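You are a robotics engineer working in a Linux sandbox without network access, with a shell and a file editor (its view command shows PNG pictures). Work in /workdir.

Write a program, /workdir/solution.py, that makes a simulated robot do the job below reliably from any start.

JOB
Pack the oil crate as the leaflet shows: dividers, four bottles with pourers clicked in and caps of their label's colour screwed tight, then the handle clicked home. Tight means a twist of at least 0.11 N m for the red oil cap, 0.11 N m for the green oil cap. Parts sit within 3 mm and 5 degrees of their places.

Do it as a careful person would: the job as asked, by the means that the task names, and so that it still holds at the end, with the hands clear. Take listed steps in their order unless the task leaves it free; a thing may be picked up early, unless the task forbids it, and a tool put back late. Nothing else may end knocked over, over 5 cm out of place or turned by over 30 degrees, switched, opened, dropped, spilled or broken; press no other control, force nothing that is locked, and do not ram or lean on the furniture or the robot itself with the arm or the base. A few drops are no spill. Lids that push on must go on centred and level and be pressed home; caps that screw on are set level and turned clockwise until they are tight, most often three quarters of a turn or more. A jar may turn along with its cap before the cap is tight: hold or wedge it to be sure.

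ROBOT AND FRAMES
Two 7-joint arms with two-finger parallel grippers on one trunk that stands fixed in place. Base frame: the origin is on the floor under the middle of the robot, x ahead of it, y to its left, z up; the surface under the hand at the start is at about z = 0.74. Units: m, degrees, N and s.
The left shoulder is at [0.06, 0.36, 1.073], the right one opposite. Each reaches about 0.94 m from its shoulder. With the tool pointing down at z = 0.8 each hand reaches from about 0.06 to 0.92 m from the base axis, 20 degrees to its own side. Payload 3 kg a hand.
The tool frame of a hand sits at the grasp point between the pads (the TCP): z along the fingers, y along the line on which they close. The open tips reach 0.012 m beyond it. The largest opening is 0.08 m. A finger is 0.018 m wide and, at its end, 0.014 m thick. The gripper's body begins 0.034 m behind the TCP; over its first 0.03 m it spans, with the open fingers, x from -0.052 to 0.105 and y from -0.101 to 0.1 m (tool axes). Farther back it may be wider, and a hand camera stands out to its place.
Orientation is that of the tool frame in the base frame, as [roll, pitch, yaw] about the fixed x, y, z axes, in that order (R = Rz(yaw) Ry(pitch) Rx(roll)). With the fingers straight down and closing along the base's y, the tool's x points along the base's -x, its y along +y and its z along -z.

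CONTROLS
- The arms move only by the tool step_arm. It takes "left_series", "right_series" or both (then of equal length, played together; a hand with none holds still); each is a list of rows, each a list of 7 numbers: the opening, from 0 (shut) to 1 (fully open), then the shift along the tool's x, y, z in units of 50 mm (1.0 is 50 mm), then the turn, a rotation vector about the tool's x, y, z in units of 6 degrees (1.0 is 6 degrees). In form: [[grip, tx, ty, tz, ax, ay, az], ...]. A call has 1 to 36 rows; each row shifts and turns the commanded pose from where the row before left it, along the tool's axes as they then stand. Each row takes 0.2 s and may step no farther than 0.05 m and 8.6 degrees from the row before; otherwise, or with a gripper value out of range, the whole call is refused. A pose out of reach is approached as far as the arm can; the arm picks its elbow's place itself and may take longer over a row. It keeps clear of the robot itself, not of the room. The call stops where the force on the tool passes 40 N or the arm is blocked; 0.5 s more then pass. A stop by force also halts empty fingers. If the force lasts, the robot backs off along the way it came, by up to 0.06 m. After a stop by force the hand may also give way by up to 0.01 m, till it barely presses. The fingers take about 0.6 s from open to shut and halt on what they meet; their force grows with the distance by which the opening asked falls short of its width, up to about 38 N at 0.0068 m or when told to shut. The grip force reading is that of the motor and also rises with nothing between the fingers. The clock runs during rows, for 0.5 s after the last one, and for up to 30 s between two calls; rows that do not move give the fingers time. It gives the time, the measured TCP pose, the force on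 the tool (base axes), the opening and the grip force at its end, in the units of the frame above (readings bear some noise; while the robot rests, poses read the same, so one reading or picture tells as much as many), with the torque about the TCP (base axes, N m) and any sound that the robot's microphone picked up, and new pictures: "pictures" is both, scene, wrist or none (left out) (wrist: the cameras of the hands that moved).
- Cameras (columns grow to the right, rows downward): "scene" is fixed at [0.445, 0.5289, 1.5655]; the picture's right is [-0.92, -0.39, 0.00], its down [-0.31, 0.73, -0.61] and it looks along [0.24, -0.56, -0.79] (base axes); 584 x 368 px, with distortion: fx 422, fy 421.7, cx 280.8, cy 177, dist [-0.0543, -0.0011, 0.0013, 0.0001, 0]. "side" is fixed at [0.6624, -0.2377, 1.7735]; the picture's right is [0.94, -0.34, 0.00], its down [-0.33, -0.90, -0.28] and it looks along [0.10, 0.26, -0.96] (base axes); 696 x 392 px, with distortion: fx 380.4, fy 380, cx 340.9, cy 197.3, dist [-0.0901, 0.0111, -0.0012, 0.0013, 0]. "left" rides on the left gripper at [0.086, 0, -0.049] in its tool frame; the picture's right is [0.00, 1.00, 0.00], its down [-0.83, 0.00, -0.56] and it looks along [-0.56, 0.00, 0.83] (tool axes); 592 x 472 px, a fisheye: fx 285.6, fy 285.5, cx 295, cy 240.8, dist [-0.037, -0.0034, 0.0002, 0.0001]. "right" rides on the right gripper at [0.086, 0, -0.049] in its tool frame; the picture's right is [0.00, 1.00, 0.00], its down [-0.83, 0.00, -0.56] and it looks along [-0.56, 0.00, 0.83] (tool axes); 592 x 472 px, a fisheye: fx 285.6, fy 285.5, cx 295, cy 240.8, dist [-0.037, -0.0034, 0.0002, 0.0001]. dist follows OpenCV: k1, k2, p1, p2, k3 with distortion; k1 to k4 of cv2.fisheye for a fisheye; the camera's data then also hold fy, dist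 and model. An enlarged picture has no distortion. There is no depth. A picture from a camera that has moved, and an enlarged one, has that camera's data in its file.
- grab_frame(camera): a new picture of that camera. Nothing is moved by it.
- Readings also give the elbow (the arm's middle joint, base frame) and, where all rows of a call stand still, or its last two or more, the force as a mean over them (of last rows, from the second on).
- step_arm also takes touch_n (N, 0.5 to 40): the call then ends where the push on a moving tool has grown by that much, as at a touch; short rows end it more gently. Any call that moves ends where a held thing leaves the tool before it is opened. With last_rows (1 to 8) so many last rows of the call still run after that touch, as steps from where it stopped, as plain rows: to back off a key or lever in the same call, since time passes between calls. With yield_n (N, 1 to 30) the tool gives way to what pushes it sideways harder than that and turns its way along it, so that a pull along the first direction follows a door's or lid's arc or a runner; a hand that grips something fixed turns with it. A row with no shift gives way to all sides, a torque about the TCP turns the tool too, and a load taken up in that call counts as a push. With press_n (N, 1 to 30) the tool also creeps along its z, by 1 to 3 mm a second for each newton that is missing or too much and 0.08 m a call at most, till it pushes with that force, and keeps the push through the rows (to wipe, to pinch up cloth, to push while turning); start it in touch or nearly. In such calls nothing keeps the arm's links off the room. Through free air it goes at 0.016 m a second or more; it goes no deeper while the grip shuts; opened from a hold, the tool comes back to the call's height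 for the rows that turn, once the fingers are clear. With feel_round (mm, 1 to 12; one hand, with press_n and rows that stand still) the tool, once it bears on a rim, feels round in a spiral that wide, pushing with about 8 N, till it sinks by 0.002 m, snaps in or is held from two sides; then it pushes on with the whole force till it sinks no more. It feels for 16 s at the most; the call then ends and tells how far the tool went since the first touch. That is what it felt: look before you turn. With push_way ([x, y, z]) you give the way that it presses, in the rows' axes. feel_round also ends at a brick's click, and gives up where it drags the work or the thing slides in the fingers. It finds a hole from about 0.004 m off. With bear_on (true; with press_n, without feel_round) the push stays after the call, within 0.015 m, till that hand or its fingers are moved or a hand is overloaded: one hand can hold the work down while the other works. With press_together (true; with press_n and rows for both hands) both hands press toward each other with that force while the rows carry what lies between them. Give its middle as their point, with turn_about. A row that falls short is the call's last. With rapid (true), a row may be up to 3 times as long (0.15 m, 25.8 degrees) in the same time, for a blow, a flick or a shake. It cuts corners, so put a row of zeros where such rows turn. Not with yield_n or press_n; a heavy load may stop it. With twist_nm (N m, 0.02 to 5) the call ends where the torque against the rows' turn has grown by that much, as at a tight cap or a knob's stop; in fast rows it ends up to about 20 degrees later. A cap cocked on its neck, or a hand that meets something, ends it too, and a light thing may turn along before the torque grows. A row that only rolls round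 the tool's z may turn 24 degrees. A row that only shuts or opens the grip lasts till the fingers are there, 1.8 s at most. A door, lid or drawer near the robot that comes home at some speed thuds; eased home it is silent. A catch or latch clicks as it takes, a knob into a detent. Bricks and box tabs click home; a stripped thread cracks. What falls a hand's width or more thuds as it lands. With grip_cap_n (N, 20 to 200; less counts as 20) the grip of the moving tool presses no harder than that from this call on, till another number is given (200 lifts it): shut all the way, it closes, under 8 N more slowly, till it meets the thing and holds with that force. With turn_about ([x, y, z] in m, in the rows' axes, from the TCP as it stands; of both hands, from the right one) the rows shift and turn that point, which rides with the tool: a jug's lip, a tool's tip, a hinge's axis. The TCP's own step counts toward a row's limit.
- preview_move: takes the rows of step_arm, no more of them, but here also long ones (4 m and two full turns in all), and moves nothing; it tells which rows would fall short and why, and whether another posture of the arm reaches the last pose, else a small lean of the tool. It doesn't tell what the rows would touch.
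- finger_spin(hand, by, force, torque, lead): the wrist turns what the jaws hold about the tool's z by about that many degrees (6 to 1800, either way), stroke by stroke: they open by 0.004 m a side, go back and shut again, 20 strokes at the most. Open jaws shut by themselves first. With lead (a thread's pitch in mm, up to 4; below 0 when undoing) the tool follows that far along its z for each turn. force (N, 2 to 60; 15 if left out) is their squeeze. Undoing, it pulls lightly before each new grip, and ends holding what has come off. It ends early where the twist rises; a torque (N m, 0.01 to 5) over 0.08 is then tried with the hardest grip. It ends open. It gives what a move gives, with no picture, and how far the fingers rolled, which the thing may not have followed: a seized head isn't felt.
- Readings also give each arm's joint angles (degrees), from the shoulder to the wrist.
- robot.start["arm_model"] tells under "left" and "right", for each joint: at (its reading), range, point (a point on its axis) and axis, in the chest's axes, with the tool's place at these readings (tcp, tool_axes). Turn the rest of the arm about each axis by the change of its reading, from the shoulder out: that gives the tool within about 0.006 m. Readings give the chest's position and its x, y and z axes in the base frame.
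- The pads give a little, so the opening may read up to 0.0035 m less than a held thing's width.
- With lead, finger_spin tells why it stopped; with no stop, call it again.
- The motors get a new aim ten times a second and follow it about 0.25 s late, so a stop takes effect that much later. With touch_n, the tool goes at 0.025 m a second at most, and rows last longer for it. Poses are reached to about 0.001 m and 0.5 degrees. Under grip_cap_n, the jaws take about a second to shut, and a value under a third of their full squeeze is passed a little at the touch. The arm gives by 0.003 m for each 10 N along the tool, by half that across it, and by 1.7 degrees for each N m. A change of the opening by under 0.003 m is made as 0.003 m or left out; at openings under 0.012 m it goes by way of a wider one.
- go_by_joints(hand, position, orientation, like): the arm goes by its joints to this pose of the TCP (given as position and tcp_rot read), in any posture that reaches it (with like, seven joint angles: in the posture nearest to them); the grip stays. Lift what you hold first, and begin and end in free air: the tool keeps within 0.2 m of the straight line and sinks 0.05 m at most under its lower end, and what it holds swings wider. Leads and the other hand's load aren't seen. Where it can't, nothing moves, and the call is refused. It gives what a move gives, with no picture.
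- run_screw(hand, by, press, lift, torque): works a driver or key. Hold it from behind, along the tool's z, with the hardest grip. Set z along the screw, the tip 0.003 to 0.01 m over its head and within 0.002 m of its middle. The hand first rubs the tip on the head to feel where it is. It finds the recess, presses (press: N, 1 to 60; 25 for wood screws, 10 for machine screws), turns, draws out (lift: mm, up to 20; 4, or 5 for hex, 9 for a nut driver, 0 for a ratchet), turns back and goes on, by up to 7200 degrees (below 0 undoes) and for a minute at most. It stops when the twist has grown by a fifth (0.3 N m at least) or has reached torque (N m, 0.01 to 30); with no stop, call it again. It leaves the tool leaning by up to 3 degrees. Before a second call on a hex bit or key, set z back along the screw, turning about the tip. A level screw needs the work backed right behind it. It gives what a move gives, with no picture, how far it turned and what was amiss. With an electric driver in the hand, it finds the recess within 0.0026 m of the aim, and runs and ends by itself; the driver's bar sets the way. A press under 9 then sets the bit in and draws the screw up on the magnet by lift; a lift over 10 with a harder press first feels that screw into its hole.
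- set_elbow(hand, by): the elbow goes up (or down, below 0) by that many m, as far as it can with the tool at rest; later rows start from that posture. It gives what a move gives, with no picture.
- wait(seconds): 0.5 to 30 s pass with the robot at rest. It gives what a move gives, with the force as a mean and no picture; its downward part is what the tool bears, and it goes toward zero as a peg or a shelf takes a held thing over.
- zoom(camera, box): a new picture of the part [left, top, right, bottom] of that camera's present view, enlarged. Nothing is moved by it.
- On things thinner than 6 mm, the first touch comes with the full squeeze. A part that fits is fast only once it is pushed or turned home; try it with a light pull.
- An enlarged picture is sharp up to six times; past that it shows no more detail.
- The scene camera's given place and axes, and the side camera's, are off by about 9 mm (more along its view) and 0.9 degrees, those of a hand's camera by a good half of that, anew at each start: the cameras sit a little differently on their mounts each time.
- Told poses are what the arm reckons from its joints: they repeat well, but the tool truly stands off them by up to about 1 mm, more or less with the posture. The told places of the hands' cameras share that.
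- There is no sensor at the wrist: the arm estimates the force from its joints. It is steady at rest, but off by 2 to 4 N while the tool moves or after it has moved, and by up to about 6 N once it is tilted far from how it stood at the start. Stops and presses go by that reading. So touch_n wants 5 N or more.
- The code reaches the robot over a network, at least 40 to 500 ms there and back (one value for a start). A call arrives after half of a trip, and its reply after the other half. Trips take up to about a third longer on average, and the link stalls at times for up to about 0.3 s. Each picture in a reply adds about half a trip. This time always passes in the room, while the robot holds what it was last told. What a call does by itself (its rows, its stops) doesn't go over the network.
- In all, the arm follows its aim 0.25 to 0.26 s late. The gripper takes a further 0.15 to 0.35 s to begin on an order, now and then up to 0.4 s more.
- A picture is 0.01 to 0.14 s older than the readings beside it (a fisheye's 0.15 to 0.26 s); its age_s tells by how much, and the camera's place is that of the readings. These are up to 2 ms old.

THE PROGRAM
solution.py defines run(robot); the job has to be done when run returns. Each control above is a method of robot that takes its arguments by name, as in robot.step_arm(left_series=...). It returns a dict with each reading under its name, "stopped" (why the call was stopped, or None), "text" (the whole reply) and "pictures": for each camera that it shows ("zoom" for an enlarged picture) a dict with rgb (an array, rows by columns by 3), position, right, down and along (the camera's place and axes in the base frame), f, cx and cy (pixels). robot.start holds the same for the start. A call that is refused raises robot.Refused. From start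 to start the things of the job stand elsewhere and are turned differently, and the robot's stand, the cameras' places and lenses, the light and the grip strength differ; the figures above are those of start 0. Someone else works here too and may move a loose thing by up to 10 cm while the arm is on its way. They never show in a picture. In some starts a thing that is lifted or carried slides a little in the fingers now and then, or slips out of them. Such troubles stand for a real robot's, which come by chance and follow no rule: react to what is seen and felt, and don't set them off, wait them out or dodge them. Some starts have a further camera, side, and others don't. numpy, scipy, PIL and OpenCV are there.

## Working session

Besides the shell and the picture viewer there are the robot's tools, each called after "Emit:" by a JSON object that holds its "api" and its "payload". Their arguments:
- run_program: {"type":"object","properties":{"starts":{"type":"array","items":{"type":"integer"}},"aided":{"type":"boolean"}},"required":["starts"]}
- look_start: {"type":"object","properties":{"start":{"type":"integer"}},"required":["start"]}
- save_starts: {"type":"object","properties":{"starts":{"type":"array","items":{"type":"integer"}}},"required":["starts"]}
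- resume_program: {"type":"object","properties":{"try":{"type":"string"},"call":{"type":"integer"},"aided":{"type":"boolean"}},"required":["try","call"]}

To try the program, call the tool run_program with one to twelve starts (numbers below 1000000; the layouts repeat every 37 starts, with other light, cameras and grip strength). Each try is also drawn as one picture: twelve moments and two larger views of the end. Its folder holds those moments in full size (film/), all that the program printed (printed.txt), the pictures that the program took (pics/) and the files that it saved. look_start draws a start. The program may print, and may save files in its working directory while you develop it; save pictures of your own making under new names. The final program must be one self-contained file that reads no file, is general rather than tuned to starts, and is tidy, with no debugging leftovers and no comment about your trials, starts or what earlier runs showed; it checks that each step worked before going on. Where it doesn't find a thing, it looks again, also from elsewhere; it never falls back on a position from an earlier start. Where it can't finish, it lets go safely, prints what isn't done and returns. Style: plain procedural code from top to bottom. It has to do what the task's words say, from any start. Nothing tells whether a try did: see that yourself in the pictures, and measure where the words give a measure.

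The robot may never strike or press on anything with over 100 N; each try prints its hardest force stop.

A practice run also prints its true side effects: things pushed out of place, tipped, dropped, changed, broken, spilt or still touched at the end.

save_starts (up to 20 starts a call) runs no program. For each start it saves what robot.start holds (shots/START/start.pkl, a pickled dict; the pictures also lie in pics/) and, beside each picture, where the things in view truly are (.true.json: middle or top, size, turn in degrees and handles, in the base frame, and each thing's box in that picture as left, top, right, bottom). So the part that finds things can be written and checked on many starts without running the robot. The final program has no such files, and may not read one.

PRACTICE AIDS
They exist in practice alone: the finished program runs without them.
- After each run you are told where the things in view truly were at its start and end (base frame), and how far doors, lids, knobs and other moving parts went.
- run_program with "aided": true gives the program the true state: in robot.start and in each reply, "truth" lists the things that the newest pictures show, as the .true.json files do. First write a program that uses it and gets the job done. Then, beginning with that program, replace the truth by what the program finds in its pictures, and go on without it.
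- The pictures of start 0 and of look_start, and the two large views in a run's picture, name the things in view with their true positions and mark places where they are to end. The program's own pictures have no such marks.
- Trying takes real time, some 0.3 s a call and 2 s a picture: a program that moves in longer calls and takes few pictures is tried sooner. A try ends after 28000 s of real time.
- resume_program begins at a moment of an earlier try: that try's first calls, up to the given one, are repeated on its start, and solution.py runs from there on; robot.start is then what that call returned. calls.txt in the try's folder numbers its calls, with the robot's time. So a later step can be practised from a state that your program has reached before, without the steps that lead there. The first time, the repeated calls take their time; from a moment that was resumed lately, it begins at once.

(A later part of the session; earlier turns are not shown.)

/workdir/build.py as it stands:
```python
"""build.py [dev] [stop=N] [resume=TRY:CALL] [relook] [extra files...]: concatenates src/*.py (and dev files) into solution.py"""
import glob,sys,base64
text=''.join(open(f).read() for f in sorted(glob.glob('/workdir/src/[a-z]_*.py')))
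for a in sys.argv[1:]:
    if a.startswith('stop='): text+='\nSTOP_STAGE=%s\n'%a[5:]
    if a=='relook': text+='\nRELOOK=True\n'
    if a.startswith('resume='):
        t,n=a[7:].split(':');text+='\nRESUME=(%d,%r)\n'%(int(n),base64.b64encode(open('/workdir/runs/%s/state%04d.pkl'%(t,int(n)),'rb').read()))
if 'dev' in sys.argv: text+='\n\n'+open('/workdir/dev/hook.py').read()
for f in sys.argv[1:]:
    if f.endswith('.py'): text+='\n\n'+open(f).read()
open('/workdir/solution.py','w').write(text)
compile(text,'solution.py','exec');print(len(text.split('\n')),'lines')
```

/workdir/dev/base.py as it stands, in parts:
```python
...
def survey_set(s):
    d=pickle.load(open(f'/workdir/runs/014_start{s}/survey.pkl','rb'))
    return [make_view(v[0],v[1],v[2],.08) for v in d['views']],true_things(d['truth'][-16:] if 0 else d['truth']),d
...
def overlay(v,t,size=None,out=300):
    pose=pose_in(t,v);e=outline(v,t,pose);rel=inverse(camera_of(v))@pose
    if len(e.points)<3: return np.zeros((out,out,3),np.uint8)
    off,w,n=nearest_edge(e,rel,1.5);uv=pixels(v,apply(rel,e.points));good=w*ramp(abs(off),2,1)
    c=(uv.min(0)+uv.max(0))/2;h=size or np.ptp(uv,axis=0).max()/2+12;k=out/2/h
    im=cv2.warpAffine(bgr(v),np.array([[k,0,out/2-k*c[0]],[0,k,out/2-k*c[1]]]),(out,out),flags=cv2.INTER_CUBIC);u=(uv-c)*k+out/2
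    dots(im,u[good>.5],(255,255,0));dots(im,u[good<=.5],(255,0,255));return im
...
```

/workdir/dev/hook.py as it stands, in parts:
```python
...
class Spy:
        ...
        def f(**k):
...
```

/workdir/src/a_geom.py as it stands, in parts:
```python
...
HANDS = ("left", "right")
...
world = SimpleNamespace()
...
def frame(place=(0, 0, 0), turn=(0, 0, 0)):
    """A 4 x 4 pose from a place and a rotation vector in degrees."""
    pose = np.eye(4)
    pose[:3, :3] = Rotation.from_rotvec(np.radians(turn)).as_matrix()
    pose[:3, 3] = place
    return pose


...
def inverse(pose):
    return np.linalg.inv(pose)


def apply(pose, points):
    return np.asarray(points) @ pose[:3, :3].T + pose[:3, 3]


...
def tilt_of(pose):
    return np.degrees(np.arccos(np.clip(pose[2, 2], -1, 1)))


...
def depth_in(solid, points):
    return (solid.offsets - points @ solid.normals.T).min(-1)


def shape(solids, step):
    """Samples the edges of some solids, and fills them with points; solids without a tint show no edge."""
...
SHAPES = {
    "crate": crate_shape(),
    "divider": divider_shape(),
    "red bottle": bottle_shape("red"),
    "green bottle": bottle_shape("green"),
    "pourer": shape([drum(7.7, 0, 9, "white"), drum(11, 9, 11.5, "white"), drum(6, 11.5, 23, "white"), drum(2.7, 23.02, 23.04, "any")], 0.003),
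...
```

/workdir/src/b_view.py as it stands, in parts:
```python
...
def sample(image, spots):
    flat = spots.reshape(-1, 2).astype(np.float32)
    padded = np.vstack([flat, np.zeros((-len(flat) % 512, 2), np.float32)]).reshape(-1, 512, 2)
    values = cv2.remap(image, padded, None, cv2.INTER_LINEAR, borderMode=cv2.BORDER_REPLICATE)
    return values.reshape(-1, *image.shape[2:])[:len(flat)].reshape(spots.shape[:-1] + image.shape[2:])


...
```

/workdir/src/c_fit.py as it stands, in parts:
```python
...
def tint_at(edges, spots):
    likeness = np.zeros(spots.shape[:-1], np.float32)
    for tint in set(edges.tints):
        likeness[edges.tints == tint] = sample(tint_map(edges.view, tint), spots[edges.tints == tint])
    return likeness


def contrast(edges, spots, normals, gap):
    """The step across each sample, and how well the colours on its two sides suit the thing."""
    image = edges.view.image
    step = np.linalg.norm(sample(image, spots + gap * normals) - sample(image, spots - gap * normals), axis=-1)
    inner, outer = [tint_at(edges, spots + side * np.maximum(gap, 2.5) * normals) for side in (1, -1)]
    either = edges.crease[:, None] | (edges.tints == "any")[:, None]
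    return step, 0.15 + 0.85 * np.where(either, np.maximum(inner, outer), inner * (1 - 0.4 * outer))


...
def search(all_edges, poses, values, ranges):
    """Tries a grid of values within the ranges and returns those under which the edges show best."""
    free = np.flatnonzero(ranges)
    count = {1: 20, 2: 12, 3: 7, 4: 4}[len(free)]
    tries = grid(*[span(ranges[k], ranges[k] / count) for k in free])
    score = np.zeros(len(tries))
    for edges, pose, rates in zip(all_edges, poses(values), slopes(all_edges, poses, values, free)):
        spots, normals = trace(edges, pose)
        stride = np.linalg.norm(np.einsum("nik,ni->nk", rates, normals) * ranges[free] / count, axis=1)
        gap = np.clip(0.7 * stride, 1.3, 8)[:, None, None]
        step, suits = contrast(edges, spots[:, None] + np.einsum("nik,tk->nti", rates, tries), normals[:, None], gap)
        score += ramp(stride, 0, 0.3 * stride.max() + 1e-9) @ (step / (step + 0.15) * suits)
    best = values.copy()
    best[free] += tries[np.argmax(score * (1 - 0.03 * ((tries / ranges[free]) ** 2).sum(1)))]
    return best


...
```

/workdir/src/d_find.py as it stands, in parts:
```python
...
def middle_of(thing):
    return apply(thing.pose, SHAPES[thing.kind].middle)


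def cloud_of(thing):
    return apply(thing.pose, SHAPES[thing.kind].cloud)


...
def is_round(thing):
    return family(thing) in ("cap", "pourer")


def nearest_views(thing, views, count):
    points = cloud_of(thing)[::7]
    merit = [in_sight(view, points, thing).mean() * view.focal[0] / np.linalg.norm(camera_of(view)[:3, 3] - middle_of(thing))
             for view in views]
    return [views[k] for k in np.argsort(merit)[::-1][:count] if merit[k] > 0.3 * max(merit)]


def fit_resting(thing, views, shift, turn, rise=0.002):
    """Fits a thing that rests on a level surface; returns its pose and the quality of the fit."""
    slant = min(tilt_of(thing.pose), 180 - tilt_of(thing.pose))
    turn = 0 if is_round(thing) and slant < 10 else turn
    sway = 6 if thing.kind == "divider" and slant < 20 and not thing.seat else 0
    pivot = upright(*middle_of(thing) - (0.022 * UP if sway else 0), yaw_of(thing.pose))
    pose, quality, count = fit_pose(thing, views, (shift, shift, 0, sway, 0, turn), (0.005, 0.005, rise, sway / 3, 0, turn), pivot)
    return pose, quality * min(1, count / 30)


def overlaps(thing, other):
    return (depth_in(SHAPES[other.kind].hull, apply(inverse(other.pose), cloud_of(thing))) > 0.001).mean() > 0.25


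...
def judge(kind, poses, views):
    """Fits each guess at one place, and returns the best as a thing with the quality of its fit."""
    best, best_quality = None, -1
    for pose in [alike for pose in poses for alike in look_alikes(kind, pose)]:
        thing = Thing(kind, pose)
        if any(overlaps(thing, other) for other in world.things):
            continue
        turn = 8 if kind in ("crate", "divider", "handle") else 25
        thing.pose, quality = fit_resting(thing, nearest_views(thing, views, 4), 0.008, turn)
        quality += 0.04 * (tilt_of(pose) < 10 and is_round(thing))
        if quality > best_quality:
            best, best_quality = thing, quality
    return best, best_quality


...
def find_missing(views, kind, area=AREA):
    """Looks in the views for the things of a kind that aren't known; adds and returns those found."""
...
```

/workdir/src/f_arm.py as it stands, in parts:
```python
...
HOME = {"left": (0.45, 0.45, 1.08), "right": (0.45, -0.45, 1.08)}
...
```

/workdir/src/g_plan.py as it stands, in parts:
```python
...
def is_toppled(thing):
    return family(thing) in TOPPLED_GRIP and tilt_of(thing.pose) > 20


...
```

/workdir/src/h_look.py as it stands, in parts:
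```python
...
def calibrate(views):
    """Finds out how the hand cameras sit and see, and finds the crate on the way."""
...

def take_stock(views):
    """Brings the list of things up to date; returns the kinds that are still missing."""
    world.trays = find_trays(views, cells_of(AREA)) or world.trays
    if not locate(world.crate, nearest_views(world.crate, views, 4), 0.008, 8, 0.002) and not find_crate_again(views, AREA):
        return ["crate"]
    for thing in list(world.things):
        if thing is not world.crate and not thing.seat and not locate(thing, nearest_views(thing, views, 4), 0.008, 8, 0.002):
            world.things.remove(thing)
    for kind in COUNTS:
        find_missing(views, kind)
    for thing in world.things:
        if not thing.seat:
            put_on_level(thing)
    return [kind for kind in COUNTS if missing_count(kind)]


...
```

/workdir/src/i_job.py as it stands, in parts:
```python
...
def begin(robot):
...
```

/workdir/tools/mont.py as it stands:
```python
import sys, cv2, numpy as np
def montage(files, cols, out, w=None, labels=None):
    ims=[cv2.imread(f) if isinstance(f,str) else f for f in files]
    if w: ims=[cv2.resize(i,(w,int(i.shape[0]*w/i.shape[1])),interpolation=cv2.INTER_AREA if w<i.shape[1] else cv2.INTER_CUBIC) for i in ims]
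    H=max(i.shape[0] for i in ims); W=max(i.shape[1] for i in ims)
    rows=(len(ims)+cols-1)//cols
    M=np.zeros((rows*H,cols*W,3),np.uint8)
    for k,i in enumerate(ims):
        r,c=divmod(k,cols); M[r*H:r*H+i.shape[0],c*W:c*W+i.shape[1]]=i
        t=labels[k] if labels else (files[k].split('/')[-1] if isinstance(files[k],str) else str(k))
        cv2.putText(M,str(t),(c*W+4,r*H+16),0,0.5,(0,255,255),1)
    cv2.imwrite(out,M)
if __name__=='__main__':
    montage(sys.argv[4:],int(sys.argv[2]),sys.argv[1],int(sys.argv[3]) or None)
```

```bash
cd /workdir/dev && cat > t6.py <<'E'
from base import *
import base,cProfile,pstats
def fresh():
    begin(SimpleNamespace(start={h+k:v for h in HANDS for k,v in (('_position',HOME[h]),('_tcp_rot',[180,0,180]),('_gripper_width',.08))}))
s=int(sys.argv[1]);fresh();views,T,d=survey_set(s)
_fr=base.fit_resting
def fr(thing,views,*a):
    p,q=_fr(thing,views,*a)
    if thing.kind=='divider': print('  fit',middle_of(thing),'%.0f'%tilt_of(thing.pose),'->',apply(p,SHAPES['divider'].middle),'%.0f q %.3f'%(tilt_of(p),q),len(views))
    return p,q
base.fit_resting=fr
pr=cProfile.Profile();pr.enable();calibrate(views);m=take_stock(views);pr.disable()
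print([(t.centre,t.tilt) for t in T if t.kind in('divider','crate')])
if len(sys.argv)>2: pstats.Stats(pr).sort_stats('cumtime').print_stats(22)
ims=[overlay(v,t,None,330) for t in world.things if t.kind=='divider' for v in nearest_views(t,views,4)]
montage(ims,4,'/workdir/view/%s.png'%('a' if len(sys.argv)>2 else 'b'),None,['']*len(ims))
E
python t6.py 0 p 2>&1 | cut -c1-170; python t6.py 11
```

```text
  fit [0.89  0.236 0.771] 0 -> [0.889 0.234 0.773] 1 q 0.701 4
  fit [0.89  0.236 0.771] 180 -> [0.889 0.234 0.773] 179 q 0.833 4
  fit [0.91  0.236 0.745] 90 -> [0.903 0.234 0.746] 90 q 0.424 4
  fit [0.91  0.236 0.745] 90 -> [0.909 0.238 0.742] 90 q 0.380 4
  fit [0.742 0.064 0.771] 0 -> [0.75 0.06 0.77] 2 q 0.831 4
  fit [0.742 0.064 0.771] 180 -> [0.75 0.06 0.77] 178 q 0.677 4
[(array([0.769, 0.006, 0.773]), 0), (array([0.845, 0.235, 0.773]), 0), (array([0.89 , 0.235, 0.773]), 180)]
         3620256 function calls (3620220 primitive calls) in 53.529 seconds

   Ordered by: cumulative time
   List reduced from 314 to 22 due to restriction <22>

   ncalls  tottime  percall  cumtime  percall filename:lineno(function)
        9    0.003    0.000   49.364    5.485 /workdir/src/d_find.py:181(find_missing)
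        1    0.000    0.000   48.567   48.567 /workdir/src/h_look.py:117(take_stock)
       16    0.002    0.000   37.034    2.315 /workdir/src/d_find.py:158(judge)
       77    0.001    0.000   36.111    0.469 /workdir/dev/t6.py:7(fr)
       77    0.003    0.000   36.107    0.469 /workdir/src/d_find.py:131(fit_resting)
       77    0.018    0.000   36.092    0.469 /workdir/src/c_fit.py:155(fit_pose)
      158    1.575    0.010   32.637    0.207 /workdir/src/c_fit.py:106(search)
     1523   16.585    0.011   16.585    0.011 {built-in method numpy._core._multiarray_umath.c_einsum}
     3843    5.474    0.001   15.925    0.004 /workdir/src/c_fit.py:88(contrast)
       24    0.935    0.039   12.326    0.514 /workdir/src/d_find.py:87(guesses)
      594    8.806    0.015    8.806    0.015 {filter2D}
    22446    0.285    0.000    5.807    0.000 /workdir/src/b_view.py:52(sample)
        1    0.000    0.000    4.962    4.962 /workdir/src/h_look.py:68(calibrate)
   125107    4.168    0.000    4.168    0.000 {method 'reduce' of 'numpy.ufunc' objects}
     7686    1.203    0.000    4.081    0.001 /workdir/src/c_fit.py:81(tint_at)
    22716    4.007    0.000    4.007    0.000 {remap}
     1714    0.081    0.000    3.697    0.002 /workdir/src/c_fit.py:45(in_sight)
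       81    0.052    0.001    3.248    0.040 /workdir/src/c_fit.py:139(settle)
      934    0.130    0.000    2.848    0.003 /workdir/src/c_fit.py:59(outline)
       27    0.223    0.008    2.705    0.100 /workdir/src/d_find.py:49(layer)


  fit [ 0.9   -0.426  0.771] 0 -> [ 0.902 -0.412  0.77 ] 5 q 0.373 4
  fit [ 0.9   -0.426  0.771] 180 -> [ 0.901 -0.413  0.77 ] 175 q 0.388 4
  fit [0.89  0.184 0.771] 0 -> [0.89  0.185 0.772] 1 q 0.633 4
  fit [0.89  0.184 0.771] 180 -> [0.89  0.184 0.772] 179 q 0.793 4
  fit [0.91  0.184 0.745] 90 -> [0.906 0.186 0.745] 90 q 0.439 4
  fit [0.91  0.184 0.745] 90 -> [0.907 0.186 0.744] 90 q 0.399 4
  fit [ 0.902 -0.428  0.771] 0 -> [ 0.902 -0.412  0.771] 6 q 0.358 4
  fit [ 0.902 -0.428  0.771] 180 -> [ 0.901 -0.413  0.77 ] 175 q 0.392 4
  fit [ 0.898 -0.424  0.771] 0 -> [ 0.902 -0.412  0.77 ] 3 q 0.373 4
  fit [ 0.898 -0.424  0.771] 180 -> [ 0.902 -0.412  0.77 ] 175 q 0.384 4
  fit [ 0.928 -0.442  0.771] 0 -> [ 0.942 -0.447  0.772] 1 q 0.227 3
  fit [ 0.928 -0.442  0.771] 180 -> [ 0.941 -0.448  0.771] 180 q 0.199 4
  fit [0.91  0.184 0.745] 90 -> [0.91  0.187 0.744] 90 q 0.279 4
  fit [0.91  0.184 0.745] 90 -> [0.92  0.184 0.747] 90 q 0.129 4
  fit [0.846 0.186 0.771] 0 -> [0.846 0.184 0.772] 1 q 0.798 4
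  fit [0.846 0.184 0.771] 180 -> [0.846 0.184 0.772] 178 q 0.805 4
[(array([ 0.793, -0.088,  0.773]), 0), (array([0.845, 0.185, 0.773]), 0), (array([0.89 , 0.185, 0.773]), 180)]
```

View /workdir/view/b.png

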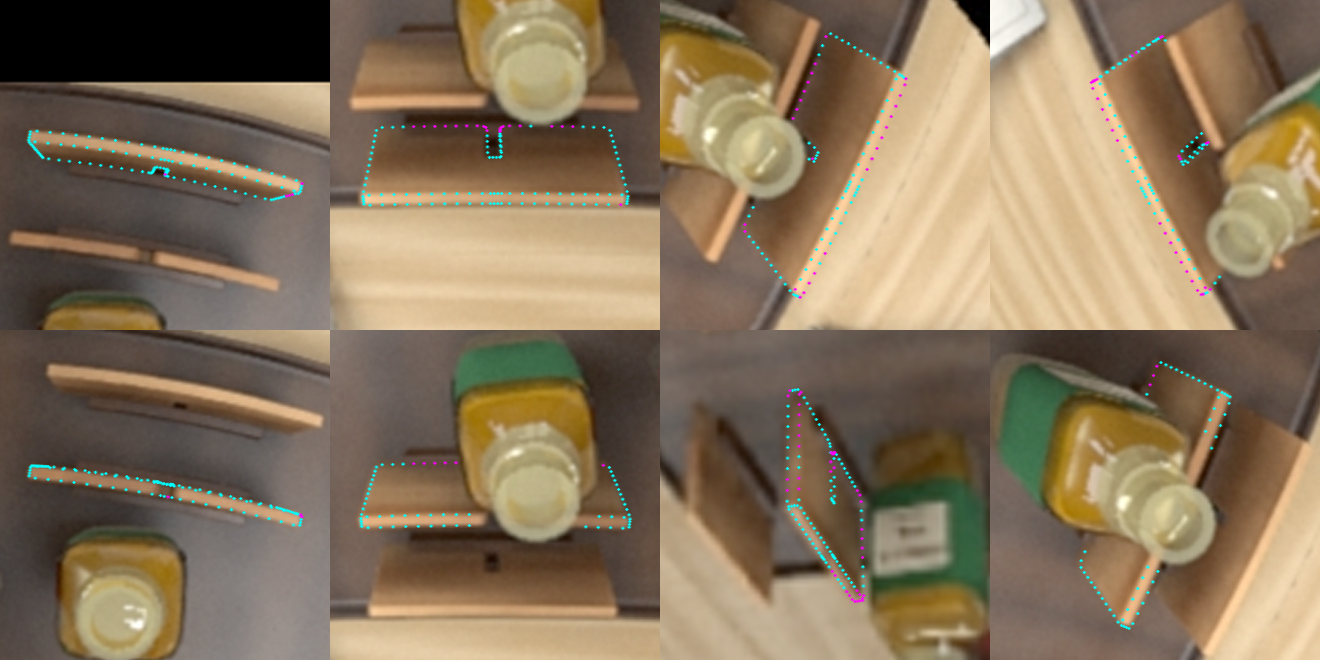

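```bash
cd /workdir && python - <<'E'
def sub(p,a,b):
    s=open(p).read();assert s.count(a)==1,(p,a,s.count(a));open(p,'w').write(s.replace(a,b))
sub('src/c_fit.py','''    step = np.linalg.norm(sample(image, spots + gap * normals) - sample(image, spots - gap * normals), axis=-1)
    inner, outer = [tint_at(edges, spots + side * np.maximum(gap, 2.5) * normals) for side in (1, -1)]
''','''    spots, near, far = [values.astype(np.float32) for values in (spots, gap * normals, np.maximum(gap, 2.5) * normals)]
    step = np.sqrt((sample(image, spots + near) - sample(image, spots - near)) ** 2 @ np.ones(3, np.float32))
    inner, outer = tint_at(edges, spots + far), tint_at(edges, spots - far)
''')
sub('src/c_fit.py','''spots[:, None] + np.einsum("nik,tk->nti", rates, tries), normals[:, None], gap)''','''spots[:, None] + tries @ rates.swapaxes(1, 2), normals[:, None], gap)''')
sub('src/b_view.py','''    flat = spots.reshape(-1, 2).astype(np.float32)
    padded = np.vstack([flat, np.zeros((-len(flat) % 512, 2), np.float32)]).reshape(-1, 512, 2)
    values = cv2.remap(image, padded, None, cv2.INTER_LINEAR, borderMode=cv2.BORDER_REPLICATE)
    return values.reshape(-1, *image.shape[2:])[:len(flat)].reshape(spots.shape[:-1] + image.shape[2:])
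''','''    rows = spots.reshape(len(spots), -1, 2).astype(np.float32, copy=False)
    values = cv2.remap(image, rows, None, cv2.INTER_LINEAR, borderMode=cv2.BORDER_REPLICATE)
    return values.reshape(spots.shape[:-1] + image.shape[2:])
''')
sub('src/d_find.py','''        if any(overlaps(thing, other) for other in world.things):
            continue
        turn = 8 if kind in ("crate", "divider", "handle") else 25
        thing.pose, quality = fit_resting(thing, nearest_views(thing, views, 4), 0.008, turn)
        quality += 0.04 * (tilt_of(pose) < 10 and is_round(thing))
        if quality > best_quality:
''','''        if is_inside_another(thing):
            continue
        turn = 8 if kind in ("crate", "divider", "handle") else 25
        thing.pose, quality = fit_resting(thing, nearest_views(thing, views, 4), 0.008, turn)
        quality += 0.04 * (tilt_of(pose) < 10 and is_round(thing))
        if quality > best_quality and not is_inside_another(thing):
''')
sub('src/d_find.py','''def overlaps(thing, other):
    return (depth_in(SHAPES[other.kind].hull, apply(inverse(other.pose), cloud_of(thing))) > 0.001).mean() > 0.25
''','''def is_inside_another(thing):
    return any((depth_in(SHAPES[other.kind].hull, apply(inverse(other.pose), cloud_of(thing))) > 0.001).mean() > 0.25
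               for other in world.things)
''')
sub('src/h_look.py','''def take_stock(views):''','''def tell_dividers_apart(views):
    """One divider comes with its slot up and one with its slot down; settles which is which."""
    dividers = [thing for thing in world.things if thing.kind == "divider" and not thing.seat and not is_toppled(thing)]
    fits = []
    for divider in dividers:
        fits.append([])
        for pose in sorted((divider.pose, divider.pose @ frame((0, 0, 0.056), (180, 0, 0))), key=tilt_of):
            divider.pose = pose
            fits[-1].append(fit_resting(divider, nearest_views(divider, views, 8), 0, 0))
    order = max(((0, 1), (1, 0)), key=lambda order: sum(both[k][1] for both, k in zip(fits, order)))
    for divider, both, k in zip(dividers, fits, order):
        divider.pose = both[k][0]


def take_stock(views):''')
sub('src/h_look.py','''        find_missing(views, kind)
    for thing in world.things:
''','''        find_missing(views, kind)
    tell_dividers_apart(views)
    for thing in world.things:
''')
sub('src/d_find.py','''(shift, shift, 0, sway, 0, turn), (0.005''','''(shift, shift, 0, sway * (shift > 0), 0, turn), (0.005''')
E
grep -n "sample(" src/*.py | cut -c1-150; cd dev; python t6.py 0 p 2>&1 | cut -c1-150 | head -36
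```

```text
src/b_view.py:52:def sample(image, spots):
src/c_fit.py:84:        likeness[edges.tints == tint] = sample(tint_map(edges.view, tint), spots[edges.tints == tint])
src/c_fit.py:92:    step = np.sqrt((sample(image, spots + near) - sample(image, spots - near)) ** 2 @ np.ones(3, np.float32))
src/c_fit.py:243:    colours = np.vstack([sample(view.image, project(view, points))[in_sight(view, points, None)] for view in views])
src/e_table.py:41:    return sample(world.room, (points[..., 1::-1] - (AREA[1][0], AREA[0][0])) / CELL)
  fit [0.89  0.236 0.771] 0 -> [0.889 0.234 0.773] 1 q 0.701 4
  fit [0.89  0.236 0.771] 180 -> [0.889 0.234 0.773] 179 q 0.834 4
  fit [0.91  0.236 0.745] 90 -> [0.903 0.234 0.747] 90 q 0.423 4
  fit [0.91  0.236 0.745] 90 -> [0.91  0.238 0.742] 90 q 0.381 4
  fit [0.742 0.064 0.771] 0 -> [0.75 0.06 0.77] 2 q 0.834 4
  fit [0.742 0.064 0.771] 180 -> [0.75 0.06 0.77] 178 q 0.676 4
  fit [0.844 0.236 0.771] 0 -> [0.843 0.234 0.774] 0 q 0.804 4
  fit [0.844 0.236 0.771] 180 -> [0.843 0.234 0.774] 180 q 0.771 4
  fit [0.889 0.234 0.773] 1 -> [0.889 0.234 0.773] 1 q 0.659 7
  fit [0.889 0.234 0.773] 179 -> [0.889 0.234 0.773] 179 q 0.745 7
  fit [0.843 0.234 0.774] 0 -> [0.843 0.234 0.774] 0 q 0.783 6
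  fit [0.843 0.234 0.774] 180 -> [0.843 0.234 0.774] 180 q 0.765 6
[(array([0.769, 0.006, 0.773]), 0), (array([0.845, 0.235, 0.773]), 0), (array([0.89 , 0.235, 0.773]), 180)]
         3469475 function calls (3469403 primitive calls) in 33.815 seconds

   Ordered by: cumulative time
   List reduced from 318 to 22 due to restriction <22>

   ncalls  tottime  percall  cumtime  percall filename:lineno(function)
        9    0.002    0.000   31.147    3.461 /workdir/src/d_find.py:182(find_missing)
        1    0.000    0.000   30.605   30.605 /workdir/src/h_look.py:131(take_stock)
       18    0.002    0.000   18.683    1.038 /workdir/src/d_find.py:159(judge)
       83    0.001    0.000   17.462    0.210 /workdir/dev/t6.py:7(fr)
       83    0.003    0.000   17.455    0.210 /workdir/src/d_find.py:131(fit_resting)
       83    0.021    0.000   17.439    0.210 /workdir/src/c_fit.py:156(fit_pose)
      162    2.644    0.016   12.619    0.078 /workdir/src/c_fit.py:107(search)
       26    0.969    0.037   12.462    0.479 /workdir/src/d_find.py:87(guesses)
     4165    5.604    0.001   10.969    0.003 /workdir/src/c_fit.py:88(contrast)
      594    8.882    0.015    8.882    0.015 {filter2D}
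     1824    0.090    0.000    4.083    0.002 /workdir/src/c_fit.py:45(in_sight)
    24004    4.056    0.000    4.056    0.000 {remap}
    23734    0.110    0.000    3.903    0.000 /workdir/src/b_view.py:52(sample)
        1    0.000    0.000    3.210    3.210 /workdir/src/h_look.py:68(calibrate)
      984    0.142    0.000    3.103    0.003 /workdir/src/c_fit.py:59(outline)
       87    0.057    0.001    2.937    0.034 /workdir/src/c_fit.py:140(settle)
     8330    0.947    0.000    2.876    0.000 /workdir/src/c_fit.py:81(tint_at)
```

```bash
cd /workdir && cat > tools/ed.py <<'E'
def sub(p,a,b):
    p='/workdir/src/'+[f for f in __import__('os').listdir('/workdir/src') if f.startswith(p)][0] if len(p)==1 else p
    s=open(p).read();assert s.count(a)==1,(p,a[:60],s.count(a));open(p,'w').write(s.replace(a,b))
E
PYTHONPATH=tools python - <<'E'
from ed import sub
sub('h','''    dividers = [thing for thing in world.things if thing.kind == "divider" and not thing.seat and not is_toppled(thing)]
    fits = []
''','''    dividers = [thing for thing in world.things if thing.kind == "divider" and not thing.seat]
    if len(dividers) < 2:
        return
    fits = []
''')
E
python build.py dev
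```

```text
1826 lines
```

Emit:
{"api": "run_program", "payload": {"starts": [4,20,31,18], "aided": true}}

```text
start 4: the program ran to its end; ended at 448 s after 167 calls; force stops 0; side effects: none; picture: runs/025_start4/film.png
truly, at the start (base frame, m): oil gift crate middle [0.633, 0.044, 0.773], turned 124.0 degrees; slotted divider middle [0.695, 0.285, 0.773], turned -90.0 degrees; slotted divider middle [0.74, 0.285, 0.773], turned -90.0 degrees; sesame oil bottle middle [0.646, 0.31, 0.809], turned 94.0 degrees; sesame oil bottle middle [0.603, -0.271, 0.809], turned -91.0 degrees; perilla oil bottle middle [0.588, 0.21, 0.809], turned -28.0 degrees; perilla oil bottle middle [0.618, -0.14, 0.809], turned 92.0 degrees; oil pourer middle [0.539, 0.432, 0.751], turned -157.0 degrees; red oil cap middle [0.516, 0.223, 0.76], turned -102.0 degrees; oil pourer middle [0.533, -0.247, 0.756], turned -91.0 degrees; red oil cap middle [0.511, -0.177, 0.76], turned -134.0 degrees; oil pourer middle [0.452, 0.236, 0.751], turned 53.0 degrees; green oil cap middle [0.505, 0.33, 0.76], turned 169.0 degrees; oil pourer middle [0.564, -0.181, 0.756], turned 153.0 degrees; green oil cap middle [0.472, -0.363, 0.755], turned -43.0 degrees; crate handle middle [0.714, -0.224, 0.825], turned -91.0 degrees
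truly, at the end (base frame, m): oil gift crate middle [0.634, 0.045, 0.773], turned 124.0 degrees; slotted divider middle [0.634, 0.045, 0.776], turned -56.0 degrees; slotted divider middle [0.634, 0.045, 0.776], turned -147.0 degrees; sesame oil bottle middle [0.597, 0.051, 0.812], turned 123.0 degrees; sesame oil bottle middle [0.627, 0.009, 0.812], turned -56.0 degrees; perilla oil bottle middle [0.671, 0.038, 0.812], turned -56.0 degrees; perilla oil bottle middle [0.642, 0.083, 0.812], turned 124.0 degrees; oil pourer middle [0.539, 0.432, 0.751], turned -157.0 degrees; red oil cap middle [0.516, 0.223, 0.76], turned -102.0 degrees; oil pourer middle [0.533, -0.247, 0.756], turned -91.0 degrees; red oil cap middle [0.511, -0.177, 0.76], turned -134.0 degrees; oil pourer middle [0.452, 0.236, 0.751], turned 53.0 degrees; green oil cap middle [0.505, 0.33, 0.76], turned 169.0 degrees; oil pourer middle [0.564, -0.181, 0.756], turned 153.0 degrees; green oil cap middle [0.472, -0.363, 0.755], turned -43.0 degrees; crate handle middle [0.714, -0.224, 0.825], turned -91.0 degrees
Trouble: the pourer isn't where it was.
Trouble: the pourer isn't where it was.
Trouble: the pourer isn't where it was.
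Trouble: the pourer isn't where it was.
Trouble: the pourer isn't where it was.
Not done: pourer, pourer, pourer, pourer, green cap, red cap, green cap, red cap, handle.
VERDICT 16 9

start 20: the program ran to its end; ended at 415 s after 172 calls; force stops 0; side effects: none; picture: runs/025_start20/film.png
truly, at the start (base frame, m): oil gift crate middle [0.611, 0.033, 0.773], turned -73.0 degrees; slotted divider middle [0.745, 0.285, 0.773], turned -90.0 degrees; slotted divider middle [0.79, 0.285, 0.773], turned -90.0 degrees; sesame oil bottle middle [0.668, 0.378, 0.809], turned -88.0 degrees; sesame oil bottle middle [0.592, -0.256, 0.809], turned 147.0 degrees; perilla oil bottle middle [0.676, 0.26, 0.809], turned 145.0 degrees; perilla oil bottle middle [0.662, -0.129, 0.809], turned -98.0 degrees; oil pourer middle [0.6, 0.313, 0.756], turned -90.0 degrees; red oil cap middle [0.582, 0.179, 0.76], turned -50.0 degrees; oil pourer middle [0.677, -0.224, 0.756], turned -104.0 degrees; red oil cap middle [0.57, -0.14, 0.76], turned -90.0 degrees; oil pourer middle [0.544, 0.25, 0.756], turned -147.0 degrees; green oil cap middle [0.503, 0.326, 0.755], turned 65.0 degrees; oil pourer middle [0.578, -0.198, 0.756], turned 103.0 degrees; green oil cap middle [0.665, -0.332, 0.76], turned -120.0 degrees; crate handle middle [0.78, -0.225, 0.825], turned -90.0 degrees
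truly, at the end (base frame, m): oil gift crate middle [0.611, 0.033, 0.773], turned -73.0 degrees; slotted divider middle [0.611, 0.033, 0.776], turned -74.0 degrees; slotted divider middle [0.611, 0.033, 0.776], turned -163.0 degrees; sesame oil bottle middle [0.593, -0.001, 0.812], turned -74.0 degrees; sesame oil bottle middle [0.578, 0.051, 0.812], turned 107.0 degrees; perilla oil bottle middle [0.645, 0.015, 0.812], turned 107.0 degrees; perilla oil bottle middle [0.629, 0.066, 0.812], turned -74.0 degrees; oil pourer middle [0.6, 0.313, 0.756], turned -90.0 degrees; red oil cap middle [0.581, 0.179, 0.76], turned -50.0 degrees; oil pourer middle [0.677, -0.224, 0.756], turned -104.0 degrees; red oil cap middle [0.57, -0.14, 0.76], turned -90.0 degrees; oil pourer middle [0.544, 0.25, 0.756], turned -147.0 degrees; green oil cap middle [0.503, 0.326, 0.755], turned 65.0 degrees; oil pourer middle [0.578, -0.198, 0.756], turned 103.0 degrees; green oil cap middle [0.665, -0.332, 0.76], turned -120.0 degrees; crate handle middle [0.78, -0.225, 0.825], turned -90.0 degrees
Trouble: the pourer isn't where it was.
Trouble: the pourer isn't where it was.
Trouble: the pourer isn't where it was.
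Trouble: the pourer isn't where it was.
Trouble: the pourer isn't where it was.
Not done: pourer, pourer, pourer, pourer, green cap, red cap, green cap, red cap, handle.
VERDICT 15 9

start 31: the program ran to its end; ended at 308 s after 99 calls; force stops 0; side effects: none; picture: runs/025_start31/film.png
truly, at the start (base frame, m): oil gift crate middle [0.804, -0.139, 0.773], turned -129.0 degrees; slotted divider middle [0.845, 0.135, 0.773], turned -90.0 degrees; slotted divider middle [0.89, 0.135, 0.773], turned -90.0 degrees; sesame oil bottle middle [0.81, 0.23, 0.809], turned -95.0 degrees; sesame oil bottle middle [0.77, -0.433, 0.809], turned 97.0 degrees; perilla oil bottle middle [0.79, 0.042, 0.809], turned -132.0 degrees; perilla oil bottle middle [0.759, -0.356, 0.809], turned -95.0 degrees; oil pourer middle [0.717, 0.2, 0.756], turned 49.0 degrees; red oil cap middle [0.641, 0.139, 0.76], turned -6.0 degrees; oil pourer middle [0.683, -0.428, 0.756], turned -95.0 degrees; red oil cap middle [0.668, -0.229, 0.755], turned 148.0 degrees; oil pourer middle [0.678, 0.055, 0.756], turned -37.0 degrees; green oil cap middle [0.648, 0.244, 0.76], turned 71.0 degrees; oil pourer middle [0.665, -0.361, 0.756], turned 141.0 degrees; green oil cap middle [0.703, -0.504, 0.76], turned 122.0 degrees; crate handle middle [0.865, -0.415, 0.825], turned -95.0 degrees
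truly, at the end (base frame, m): oil gift crate middle [0.646, -0.079, 0.773], turned -99.0 degrees; slotted divider middle [0.646, -0.078, 0.776], turned -99.0 degrees; slotted divider middle [0.853, 0.134, 0.773], turned -90.0 degrees; sesame oil bottle middle [0.791, 0.321, 0.804], turned -99.0 degrees; sesame oil bottle middle [0.77, -0.433, 0.809], turned 97.0 degrees; perilla oil bottle middle [0.755, 0.041, 0.809], turned -131.0 degrees; perilla oil bottle middle [0.759, -0.356, 0.809], turned -95.0 degrees; oil pourer middle [0.683, 0.199, 0.756], turned 49.0 degrees; red oil cap middle [0.606, 0.138, 0.76], turned -6.0 degrees; oil pourer middle [0.683, -0.428, 0.756], turned -95.0 degrees; red oil cap middle [0.668, -0.229, 0.755], turned 148.0 degrees; oil pourer middle [0.643, 0.053, 0.756], turned -36.0 degrees; green oil cap middle [0.614, 0.243, 0.76], turned 72.0 degrees; oil pourer middle [0.665, -0.361, 0.756], turned 141.0 degrees; green oil cap middle [0.703, -0.504, 0.76], turned 122.0 degrees; crate handle middle [0.865, -0.415, 0.825], turned -95.0 degrees
Trouble: no way is found to pack a divider.
Trouble: no way is found to pack a divider.
Trouble: no way is found to pack a divider.
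Trouble: no way is found to pack a divider.
Trouble: no way is found to pack a divider.
Not done: divider, green bottle, red bottle, green bottle, red bottle, pourer, pourer, pourer, pourer, green cap, red cap, green cap, red cap, handle.
VERDICT 16 14

start 18: the program ran to its end; ended at 284 s after 67 calls; force stops 0; side effects: none; picture: runs/025_start18/film.png
truly, at the start (base frame, m): oil gift crate middle [0.759, -0.035, 0.773], turned 44.0 degrees; slotted divider middle [0.795, 0.235, 0.773], turned -90.0 degrees; slotted divider middle [0.84, 0.235, 0.773], turned -90.0 degrees; sesame oil bottle middle [0.681, 0.312, 0.809], turned -173.0 degrees; sesame oil bottle middle [0.721, -0.336, 0.809], turned -92.0 degrees; perilla oil bottle middle [0.735, 0.151, 0.809], turned -48.0 degrees; perilla oil bottle middle [0.706, -0.266, 0.809], turned -175.0 degrees; oil pourer middle [0.623, 0.4, 0.75], turned 12.0 degrees; red oil cap middle [0.62, 0.15, 0.76], turned -90.0 degrees; oil pourer middle [0.67, -0.336, 0.756], turned 6.0 degrees; red oil cap middle [0.626, -0.086, 0.755], turned 147.0 degrees; oil pourer middle [0.554, 0.185, 0.751], turned 127.0 degrees; green oil cap middle [0.604, 0.297, 0.76], turned -143.0 degrees; oil pourer middle [0.631, -0.211, 0.756], turned -168.0 degrees; green oil cap middle [0.685, -0.392, 0.76], turned 54.0 degrees; crate handle middle [0.832, -0.289, 0.825], turned -92.0 degrees
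truly, at the end (base frame, m): oil gift crate middle [0.759, -0.035, 0.773], turned 44.0 degrees; slotted divider middle [0.795, 0.235, 0.773], turned -90.0 degrees; slotted divider middle [0.84, 0.235, 0.773], turned -90.0 degrees; sesame oil bottle middle [0.681, 0.312, 0.809], turned -173.0 degrees; sesame oil bottle middle [0.721, -0.336, 0.809], turned -92.0 degrees; perilla oil bottle middle [0.735, 0.151, 0.809], turned -48.0 degrees; perilla oil bottle middle [0.706, -0.266, 0.809], turned -175.0 degrees; oil pourer middle [0.623, 0.4, 0.75], turned 12.0 degrees; red oil cap middle [0.62, 0.15, 0.76], turned -90.0 degrees; oil pourer middle [0.67, -0.336, 0.756], turned 6.0 degrees; red oil cap middle [0.626, -0.086, 0.755], turned 147.0 degrees; oil pourer middle [0.554, 0.185, 0.751], turned 127.0 degrees; green oil cap middle [0.604, 0.297, 0.76], turned -143.0 degrees; oil pourer middle [0.631, -0.211, 0.756], turned -168.0 degrees; green oil cap middle [0.685, -0.392, 0.76], turned 54.0 degrees; crate handle middle [0.832, -0.289, 0.825], turned -92.0 degrees
Trouble: the pourer can't be made out.
Trouble: the pourer can't be made out.
Trouble: the pourer can't be made out.
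Trouble: the pourer can't be made out.
Trouble: the pourer can't be made out.
Not done: divider, divider, green bottle, red bottle, green bottle, red bottle, pourer, pourer, pourer, pourer, green cap, red cap, green cap, red cap, handle.
VERDICT 16 15
```

```bash
cd /workdir; grep -v "^[0-9]* [0-9]*s     " runs/025_start4/log.txt | cut -c1-170 | head -75; echo; grep -v "^[0-9]* [0-9]*s     " runs/025_start31/log.txt | cut -c1-170 | head -32;  grep -v "^[0-9]* [0-9]*s     " runs/025_start18/log.txt | cut -c1-170 | head -8
```

```text
7 21s STOCK missing [] []
7 21s STATE stage 0 cpu 31
8 21s TAKE left red bottle [0.646, 0.31, 0.866] yaw -41 lean 0 -> table [0.616, 0.46, 0.861] yaw -35 lean 0 cost 0.0
10 63s   locate red bottle True q 0.72 n 136 moved [-0.9 -0.3  0. ] err [-0.8  0.1  0. ] yaw -0.7 tilt 0.0/0
13 69s   width 0.0258
16 74s   grip red bottle True q 0.61 n 266 change [-0.1 -0.  -0.7] [ 0.1 -0.2 -0.1] err [-0.5  0.2  0.4] yaw -0.0 tilt 0.0/0
21 82s   locate red bottle True q 0.71 n 136 moved [-0.5  0.1 -0.1] err [-1.4 -0.5 -0.1] yaw -0.8 tilt 0.0/0
21 82s STATE stage 0 cpu 32
21 82s TAKE left divider [0.695, 0.285, 0.792] yaw -90 lean 0 -> seat [0.633, 0.044, 0.795] yaw -56 lean 0 cost 1.0
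22 86s   locate divider True q 0.83 n 142 moved [-0.4  0.1  0. ] err [-0.3  0.2  0. ] yaw -0.2 tilt 0.1/0
25 91s   width 0.0047
28 96s   grip divider True q 0.74 n 236 change [-0.9  0.  -0.9] [-0.   0.2 -0. ] err [-0.6 -0.   0.7] yaw 0.1 tilt 0.3/0
28 96s   locate crate True q 0.83 n 355 moved [ 0.1 -0.1  0. ] err [-0.1  0.3  0. ] yaw -0.0 tilt 0.0/0
33 105s   EASE divider True h 0.3 wiggles []
35 109s STATE stage 1 cpu 33
35 109s TAKE left divider [0.74, 0.269, 0.792] yaw -90 lean 0 -> seat [0.62, 0.035, 0.795] yaw -146 lean 0 cost 6.9
36 112s   locate divider True q 0.75 n 131 moved [-0.2  0.4 -0.1] err [-0.2  0.1 -0.1] yaw -0.1 tilt 179.9/180
39 117s   width 0.0046
42 122s   grip divider True q 0.51 n 246 change [ 0.  -0.  -1.7] [-0.1 -0.1 -0. ] err [-0.1  0.4 -0.3] yaw 0.0 tilt 179.7/180
42 122s   locate crate True q 0.83 n 357 moved [ 0.3  0.  -0.1] err [ 0.1  0.4 -0.1] yaw -0.0 tilt 0.0/0
47 132s   EASE divider True h 0.2 wiggles []
49 135s STATE stage 2 cpu 34
49 135s TAKE left green bottle [0.587, 0.21, 0.866] yaw -57 lean 0 -> seat [0.671, 0.037, 0.869] yaw -86 lean 0 cost 0.0
50 140s   locate green bottle True q 0.67 n 136 moved [ 0.4  0.6 -0.1] err [-0.2  0.7 -0.1] yaw 0.7 tilt 0.0/0
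53 146s   width 0.0262
56 150s   grip green bottle True q 0.68 n 272 change [-1.1  0.2  0.3] [-0.1  1.1  0.6] err [ 0.3  0.2 -0. ] yaw -0.6 tilt 1.4/0
56 150s   locate crate True q 0.88 n 296 moved [-0.2  0.5 -0.5] err [-0.1 -0.1 -0.7] yaw 0.1 tilt 0.0/0
61 160s   EASE green bottle True h 0.7 wiggles []
65 164s   locate green bottle True q 0.54 n 192 moved [-0.1 -0.3  0.5] err [ 0.6  0.3 -0.2] yaw 0.3 tilt 0.0/0
65 164s STATE stage 2 cpu 35
65 164s TAKE left green bottle [0.618, -0.14, 0.866] yaw -72 lean 0 -> seat [0.64, 0.083, 0.868] yaw -41 lean 0 cost 0.1
66 168s   locate green bottle True q 0.66 n 106 moved [-0.7  0.1 -0.1] err [-0.8  0.2 -0.1] yaw -1.4 tilt 0.0/0
69 173s   width 0.0256
72 178s   grip green bottle True q 0.64 n 204 change [-0.5 -0.2 -0.2] [-0.1  0.  -0.5] err [-1.4 -0.3  0.5] yaw -0.6 tilt 0.1/0
72 178s   locate crate True q 0.88 n 265 moved [ 0.3 -0.8 -0.2] err [-0.8  0.1 -0.9] yaw -0.0 tilt 0.0/0
77 188s   EASE green bottle True h 1.3 wiggles []
81 193s   locate green bottle True q 0.49 n 166 moved [1.  0.6 0.2] err [-0.4 -0.5 -0.6] yaw 0.1 tilt 0.0/0
81 193s STATE stage 2 cpu 37
81 193s TAKE left red bottle [0.616, 0.46, 0.861] yaw -21 lean 0 -> seat [0.595, 0.051, 0.868] yaw 4 lean 0 cost 0.2
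82 197s   locate red bottle True q 0.68 n 145 moved [ 0.1  0.3 -0. ] err [-1.2 -0.3 -0.1] yaw -0.2 tilt 0.0/0
85 202s   width 0.0262
88 209s   grip red bottle True q 0.68 n 290 change [-1.5 -0.2  0.7] [-0.2  0.4 -0.2] err [-0.8 -0.4 -0.1] yaw 0.2 tilt 0.3/0
88 209s   locate crate True q 0.85 n 303 moved [0.7 0.6 0.3] err [-0.  -0.3 -0.6] yaw -0.1 tilt 0.0/0
93 218s   EASE red bottle True h 0.8 wiggles []
97 223s   locate red bottle True q 0.54 n 196 moved [ 0.4 -0.6  0.2] err [-0.5  0.5 -0.3] yaw 0.1 tilt 0.0/0
97 223s STATE stage 2 cpu 38
97 223s TAKE right red bottle [0.603, -0.271, 0.866] yaw 42 lean 0 -> seat [0.627, 0.007, 0.868] yaw 79 lean 0 cost 0.5
99 232s   locate red bottle True q 0.70 n 145 moved [-0.1 -0.2 -0. ] err [ 0.1  0.2 -0. ] yaw 0.2 tilt 0.0/0
102 238s   width 0.0258
105 243s   grip red bottle True q 0.68 n 268 change [-0.5  0.5 -1.2] [0.6 1.2 0.5] err [ 0.1  0.3 -0. ] yaw 0.4 tilt 1.2/0
105 243s   locate crate True q 0.86 n 256 moved [1.4 0.7 0.3] err [ 1.4  0.4 -0.3] yaw -0.4 tilt 0.0/0
110 253s   EASE red bottle True h 1.2 wiggles []
114 258s   locate red bottle True q 0.49 n 190 moved [-0.2  1.5  0.6] err [0.6 0.1 0.3] yaw -0.3 tilt 0.0/0
114 258s STATE stage 3 cpu 39
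114 258s TAKE right pourer [0.533, -0.247, 0.77] yaw 60 lean 0 -> seat [0.673, 0.037, 0.892] yaw 64 lean 0 cost 0.0
116 264s   locate pourer False q 0.21 n 113 moved [0. 0. 0.] err [ 0.2 -0.4  0.5] yaw 0.0 tilt 0.0/0
116 264s TROUBLE the pourer isn't where it was
123 290s STOCK missing [] []
123 290s STATE stage 3 cpu 44
123 290s TAKE left pourer [0.534, -0.247, 0.77] yaw -90 lean 0 -> seat [0.597, 0.052, 0.892] yaw -86 lean 0 cost 0.0
128 309s   locate pourer False q 0.22 n 112 moved [0. 0. 0.] err [ 1.1 -0.4  0.5] yaw 0.0 tilt 0.0/0
128 309s TROUBLE the pourer isn't where it was
135 335s STOCK missing [] []
135 335s STATE stage 3 cpu 49
135 335s TAKE left pourer [0.534, -0.248, 0.77] yaw -90 lean 0 -> seat [0.597, 0.052, 0.892] yaw -86 lean 0 cost 0.0
138 351s   locate pourer False q 0.29 n 112 moved [0. 0. 0.] err [ 0.6 -0.6  0.5] yaw 0.0 tilt 0.0/0
138 351s TROUBLE the pourer isn't where it was
145 376s STOCK missing [] []
145 376s STATE stage 3 cpu 54
145 376s TAKE left pourer [0.533, -0.248, 0.77] yaw -90 lean 0 -> seat [0.597, 0.052, 0.892] yaw -86 lean 0 cost 0.0
148 393s   locate pourer False q 0.26 n 112 moved [0. 0. 0.] err [ 0.3 -0.8  0.5] yaw 0.0 tilt 0.0/0
148 393s TROUBLE the pourer isn't where it was
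155 419s STOCK missing [] []
155 419s STATE stage 3 cpu 59
155 419s TAKE left pourer [0.533, -0.248, 0.77] yaw -90 lean 0 -> seat [0.597, 0.052, 0.892] yaw -86 lean 0 cost 0.0

7 20s STOCK missing [] [('divider', [0.893, 0.134, 0.773], 175)]
7 20s STATE stage 0 cpu 37
8 20s TAKE left red bottle [0.811, 0.23, 0.866] yaw -50 lean 0 -> table [0.791, 0.32, 0.861] yaw -55 lean 0 cost 0.0
10 61s   locate red bottle True q 0.70 n 145 moved [-1.6 -0.3  0. ] err [-0.6 -0.4  0. ] yaw -1.5 tilt 0.0/0
13 66s   width 0.0256
16 70s   grip red bottle True q 0.60 n 282 change [-0.6  0.1 -0.2] [ 0.3  0.2 -0.2] err [-0.6 -0.8  0.4] yaw -0.5 tilt 0.2/0
21 76s   locate red bottle True q 0.67 n 145 moved [-0.3  0.2  0.1] err [-0.4 -1.   0.1] yaw -1.9 tilt 0.0/0
21 76s STATE stage 0 cpu 38
21 76s TAKE left divider [0.845, 0.134, 0.792] yaw -90 lean 6 -> table [0.806, 0.134, 0.792] yaw -90 lean 4 cost 2.5
22 80s   locate divider True q 0.79 n 142 moved [-4.1 -0.  -0.1] err [ 0.3 -1.   0.1] yaw -0.4 tilt 0.6/0
25 85s   width 0.0048
35 116s STOCK missing [] [('divider', [0.809, 0.133, 0.773], 6)]
35 116s STATE stage 0 cpu 44
35 116s TAKE right crate [0.744, -0.124, 0.798] yaw 51 lean 0 -> table [0.585, -0.096, 0.798] yaw 81 lean 0 cost 0.0
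38 134s   locate crate True q 0.85 n 312 moved [-0.3 -0.7  0.2] err [ 0.2 -0.1  0.2] yaw -0.2 tilt 0.0/0
41 138s   width 0.0089
47 148s   locate crate True q 0.87 n 322 moved [ 1.7 -0.6  0.1] err [ 0.2 -0.   0.1] yaw -0.4 tilt 0.0/0
47 148s STATE stage 0 cpu 45
47 148s TAKE left divider [0.807, 0.133, 0.792] yaw -90 lean 6 -> seat [0.646, -0.079, 0.795] yaw -99 lean 0 cost 0.5
49 158s   locate divider True q 0.76 n 142 moved [-1.  -0.  -0.1] err [-0.1 -0.7  0.1] yaw -0.2 tilt 5.3/5
52 163s   width 0.0046
56 169s   grip divider True q 0.56 n 216 change [ 0.9  0.1 -2.4] [-0.1 -0.6  0.3] err [-0.  -0.5  0.6] yaw 0.1 tilt 0.8/1
56 169s   locate crate True q 0.85 n 350 moved [-0.6 -0.1 -0.2] err [-0.4 -0.1 -0.1] yaw -0.2 tilt 0.0/0
58 171s   grip divider True q 0.57 n 224 change [0.  0.1 0.2] [ 0.1  0.1 -0. ] err [-0.7  0.2  1.2] yaw -0.4 tilt 0.4/0
58 171s   locate crate True q 0.84 n 346 moved [-0.2  0.3  0.2] err [-0.6  0.2  0.1] yaw -0.3 tilt 0.0/0
63 180s   EASE divider True h 0.8 wiggles []
65 183s STATE stage 1 cpu 46
65 183s TROUBLE no way is found to pack a divider
72 207s STOCK missing [] []
72 207s STATE stage 1 cpu 51
72 207s TROUBLE no way is found to pack a divider
79 234s STOCK missing [] []
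7 21s STOCK missing [] [('pourer', [0.622, 0.402, 0.75], 112)]
12 68s TROUBLE the pourer can't be made out
19 95s STOCK missing [] [('pourer', [0.622, 0.402, 0.75], 112)]
24 117s TROUBLE the pourer can't be made out
31 145s STOCK missing [] [('pourer', [0.622, 0.402, 0.75], 112)]
36 169s TROUBLE the pourer can't be made out
43 196s STOCK missing [] [('pourer', [0.622, 0.402, 0.75], 112)]
48 219s TROUBLE the pourer can't be made out
```

```bash
cd /workdir/dev && python fv.py 025_start4:116,128,138 025_start20:$(grep "locate pourer" ../runs/025_start20/log.txt | head -3 | cut -d' ' -f1 | paste -sd,) && ls ../runs/025_start18/pics | head -30 | paste -sd' '
```

```text
000_left.json 000_left.png 000_right.json 000_right.png 000_scene.json 000_scene.png 000_side.json 000_side.png 003_left.json 003_left.png 003_right.json 003_right.png 005_left.json 005_left.png 005_right.json 005_right.png 006_left.json 006_left.png 006_right.json 006_right.png 008_left.json 008_left.png 008_right.json 008_right.png 009_left.json 009_left.png 009_right.json 009_right.png 013_left.json 013_left.png
```

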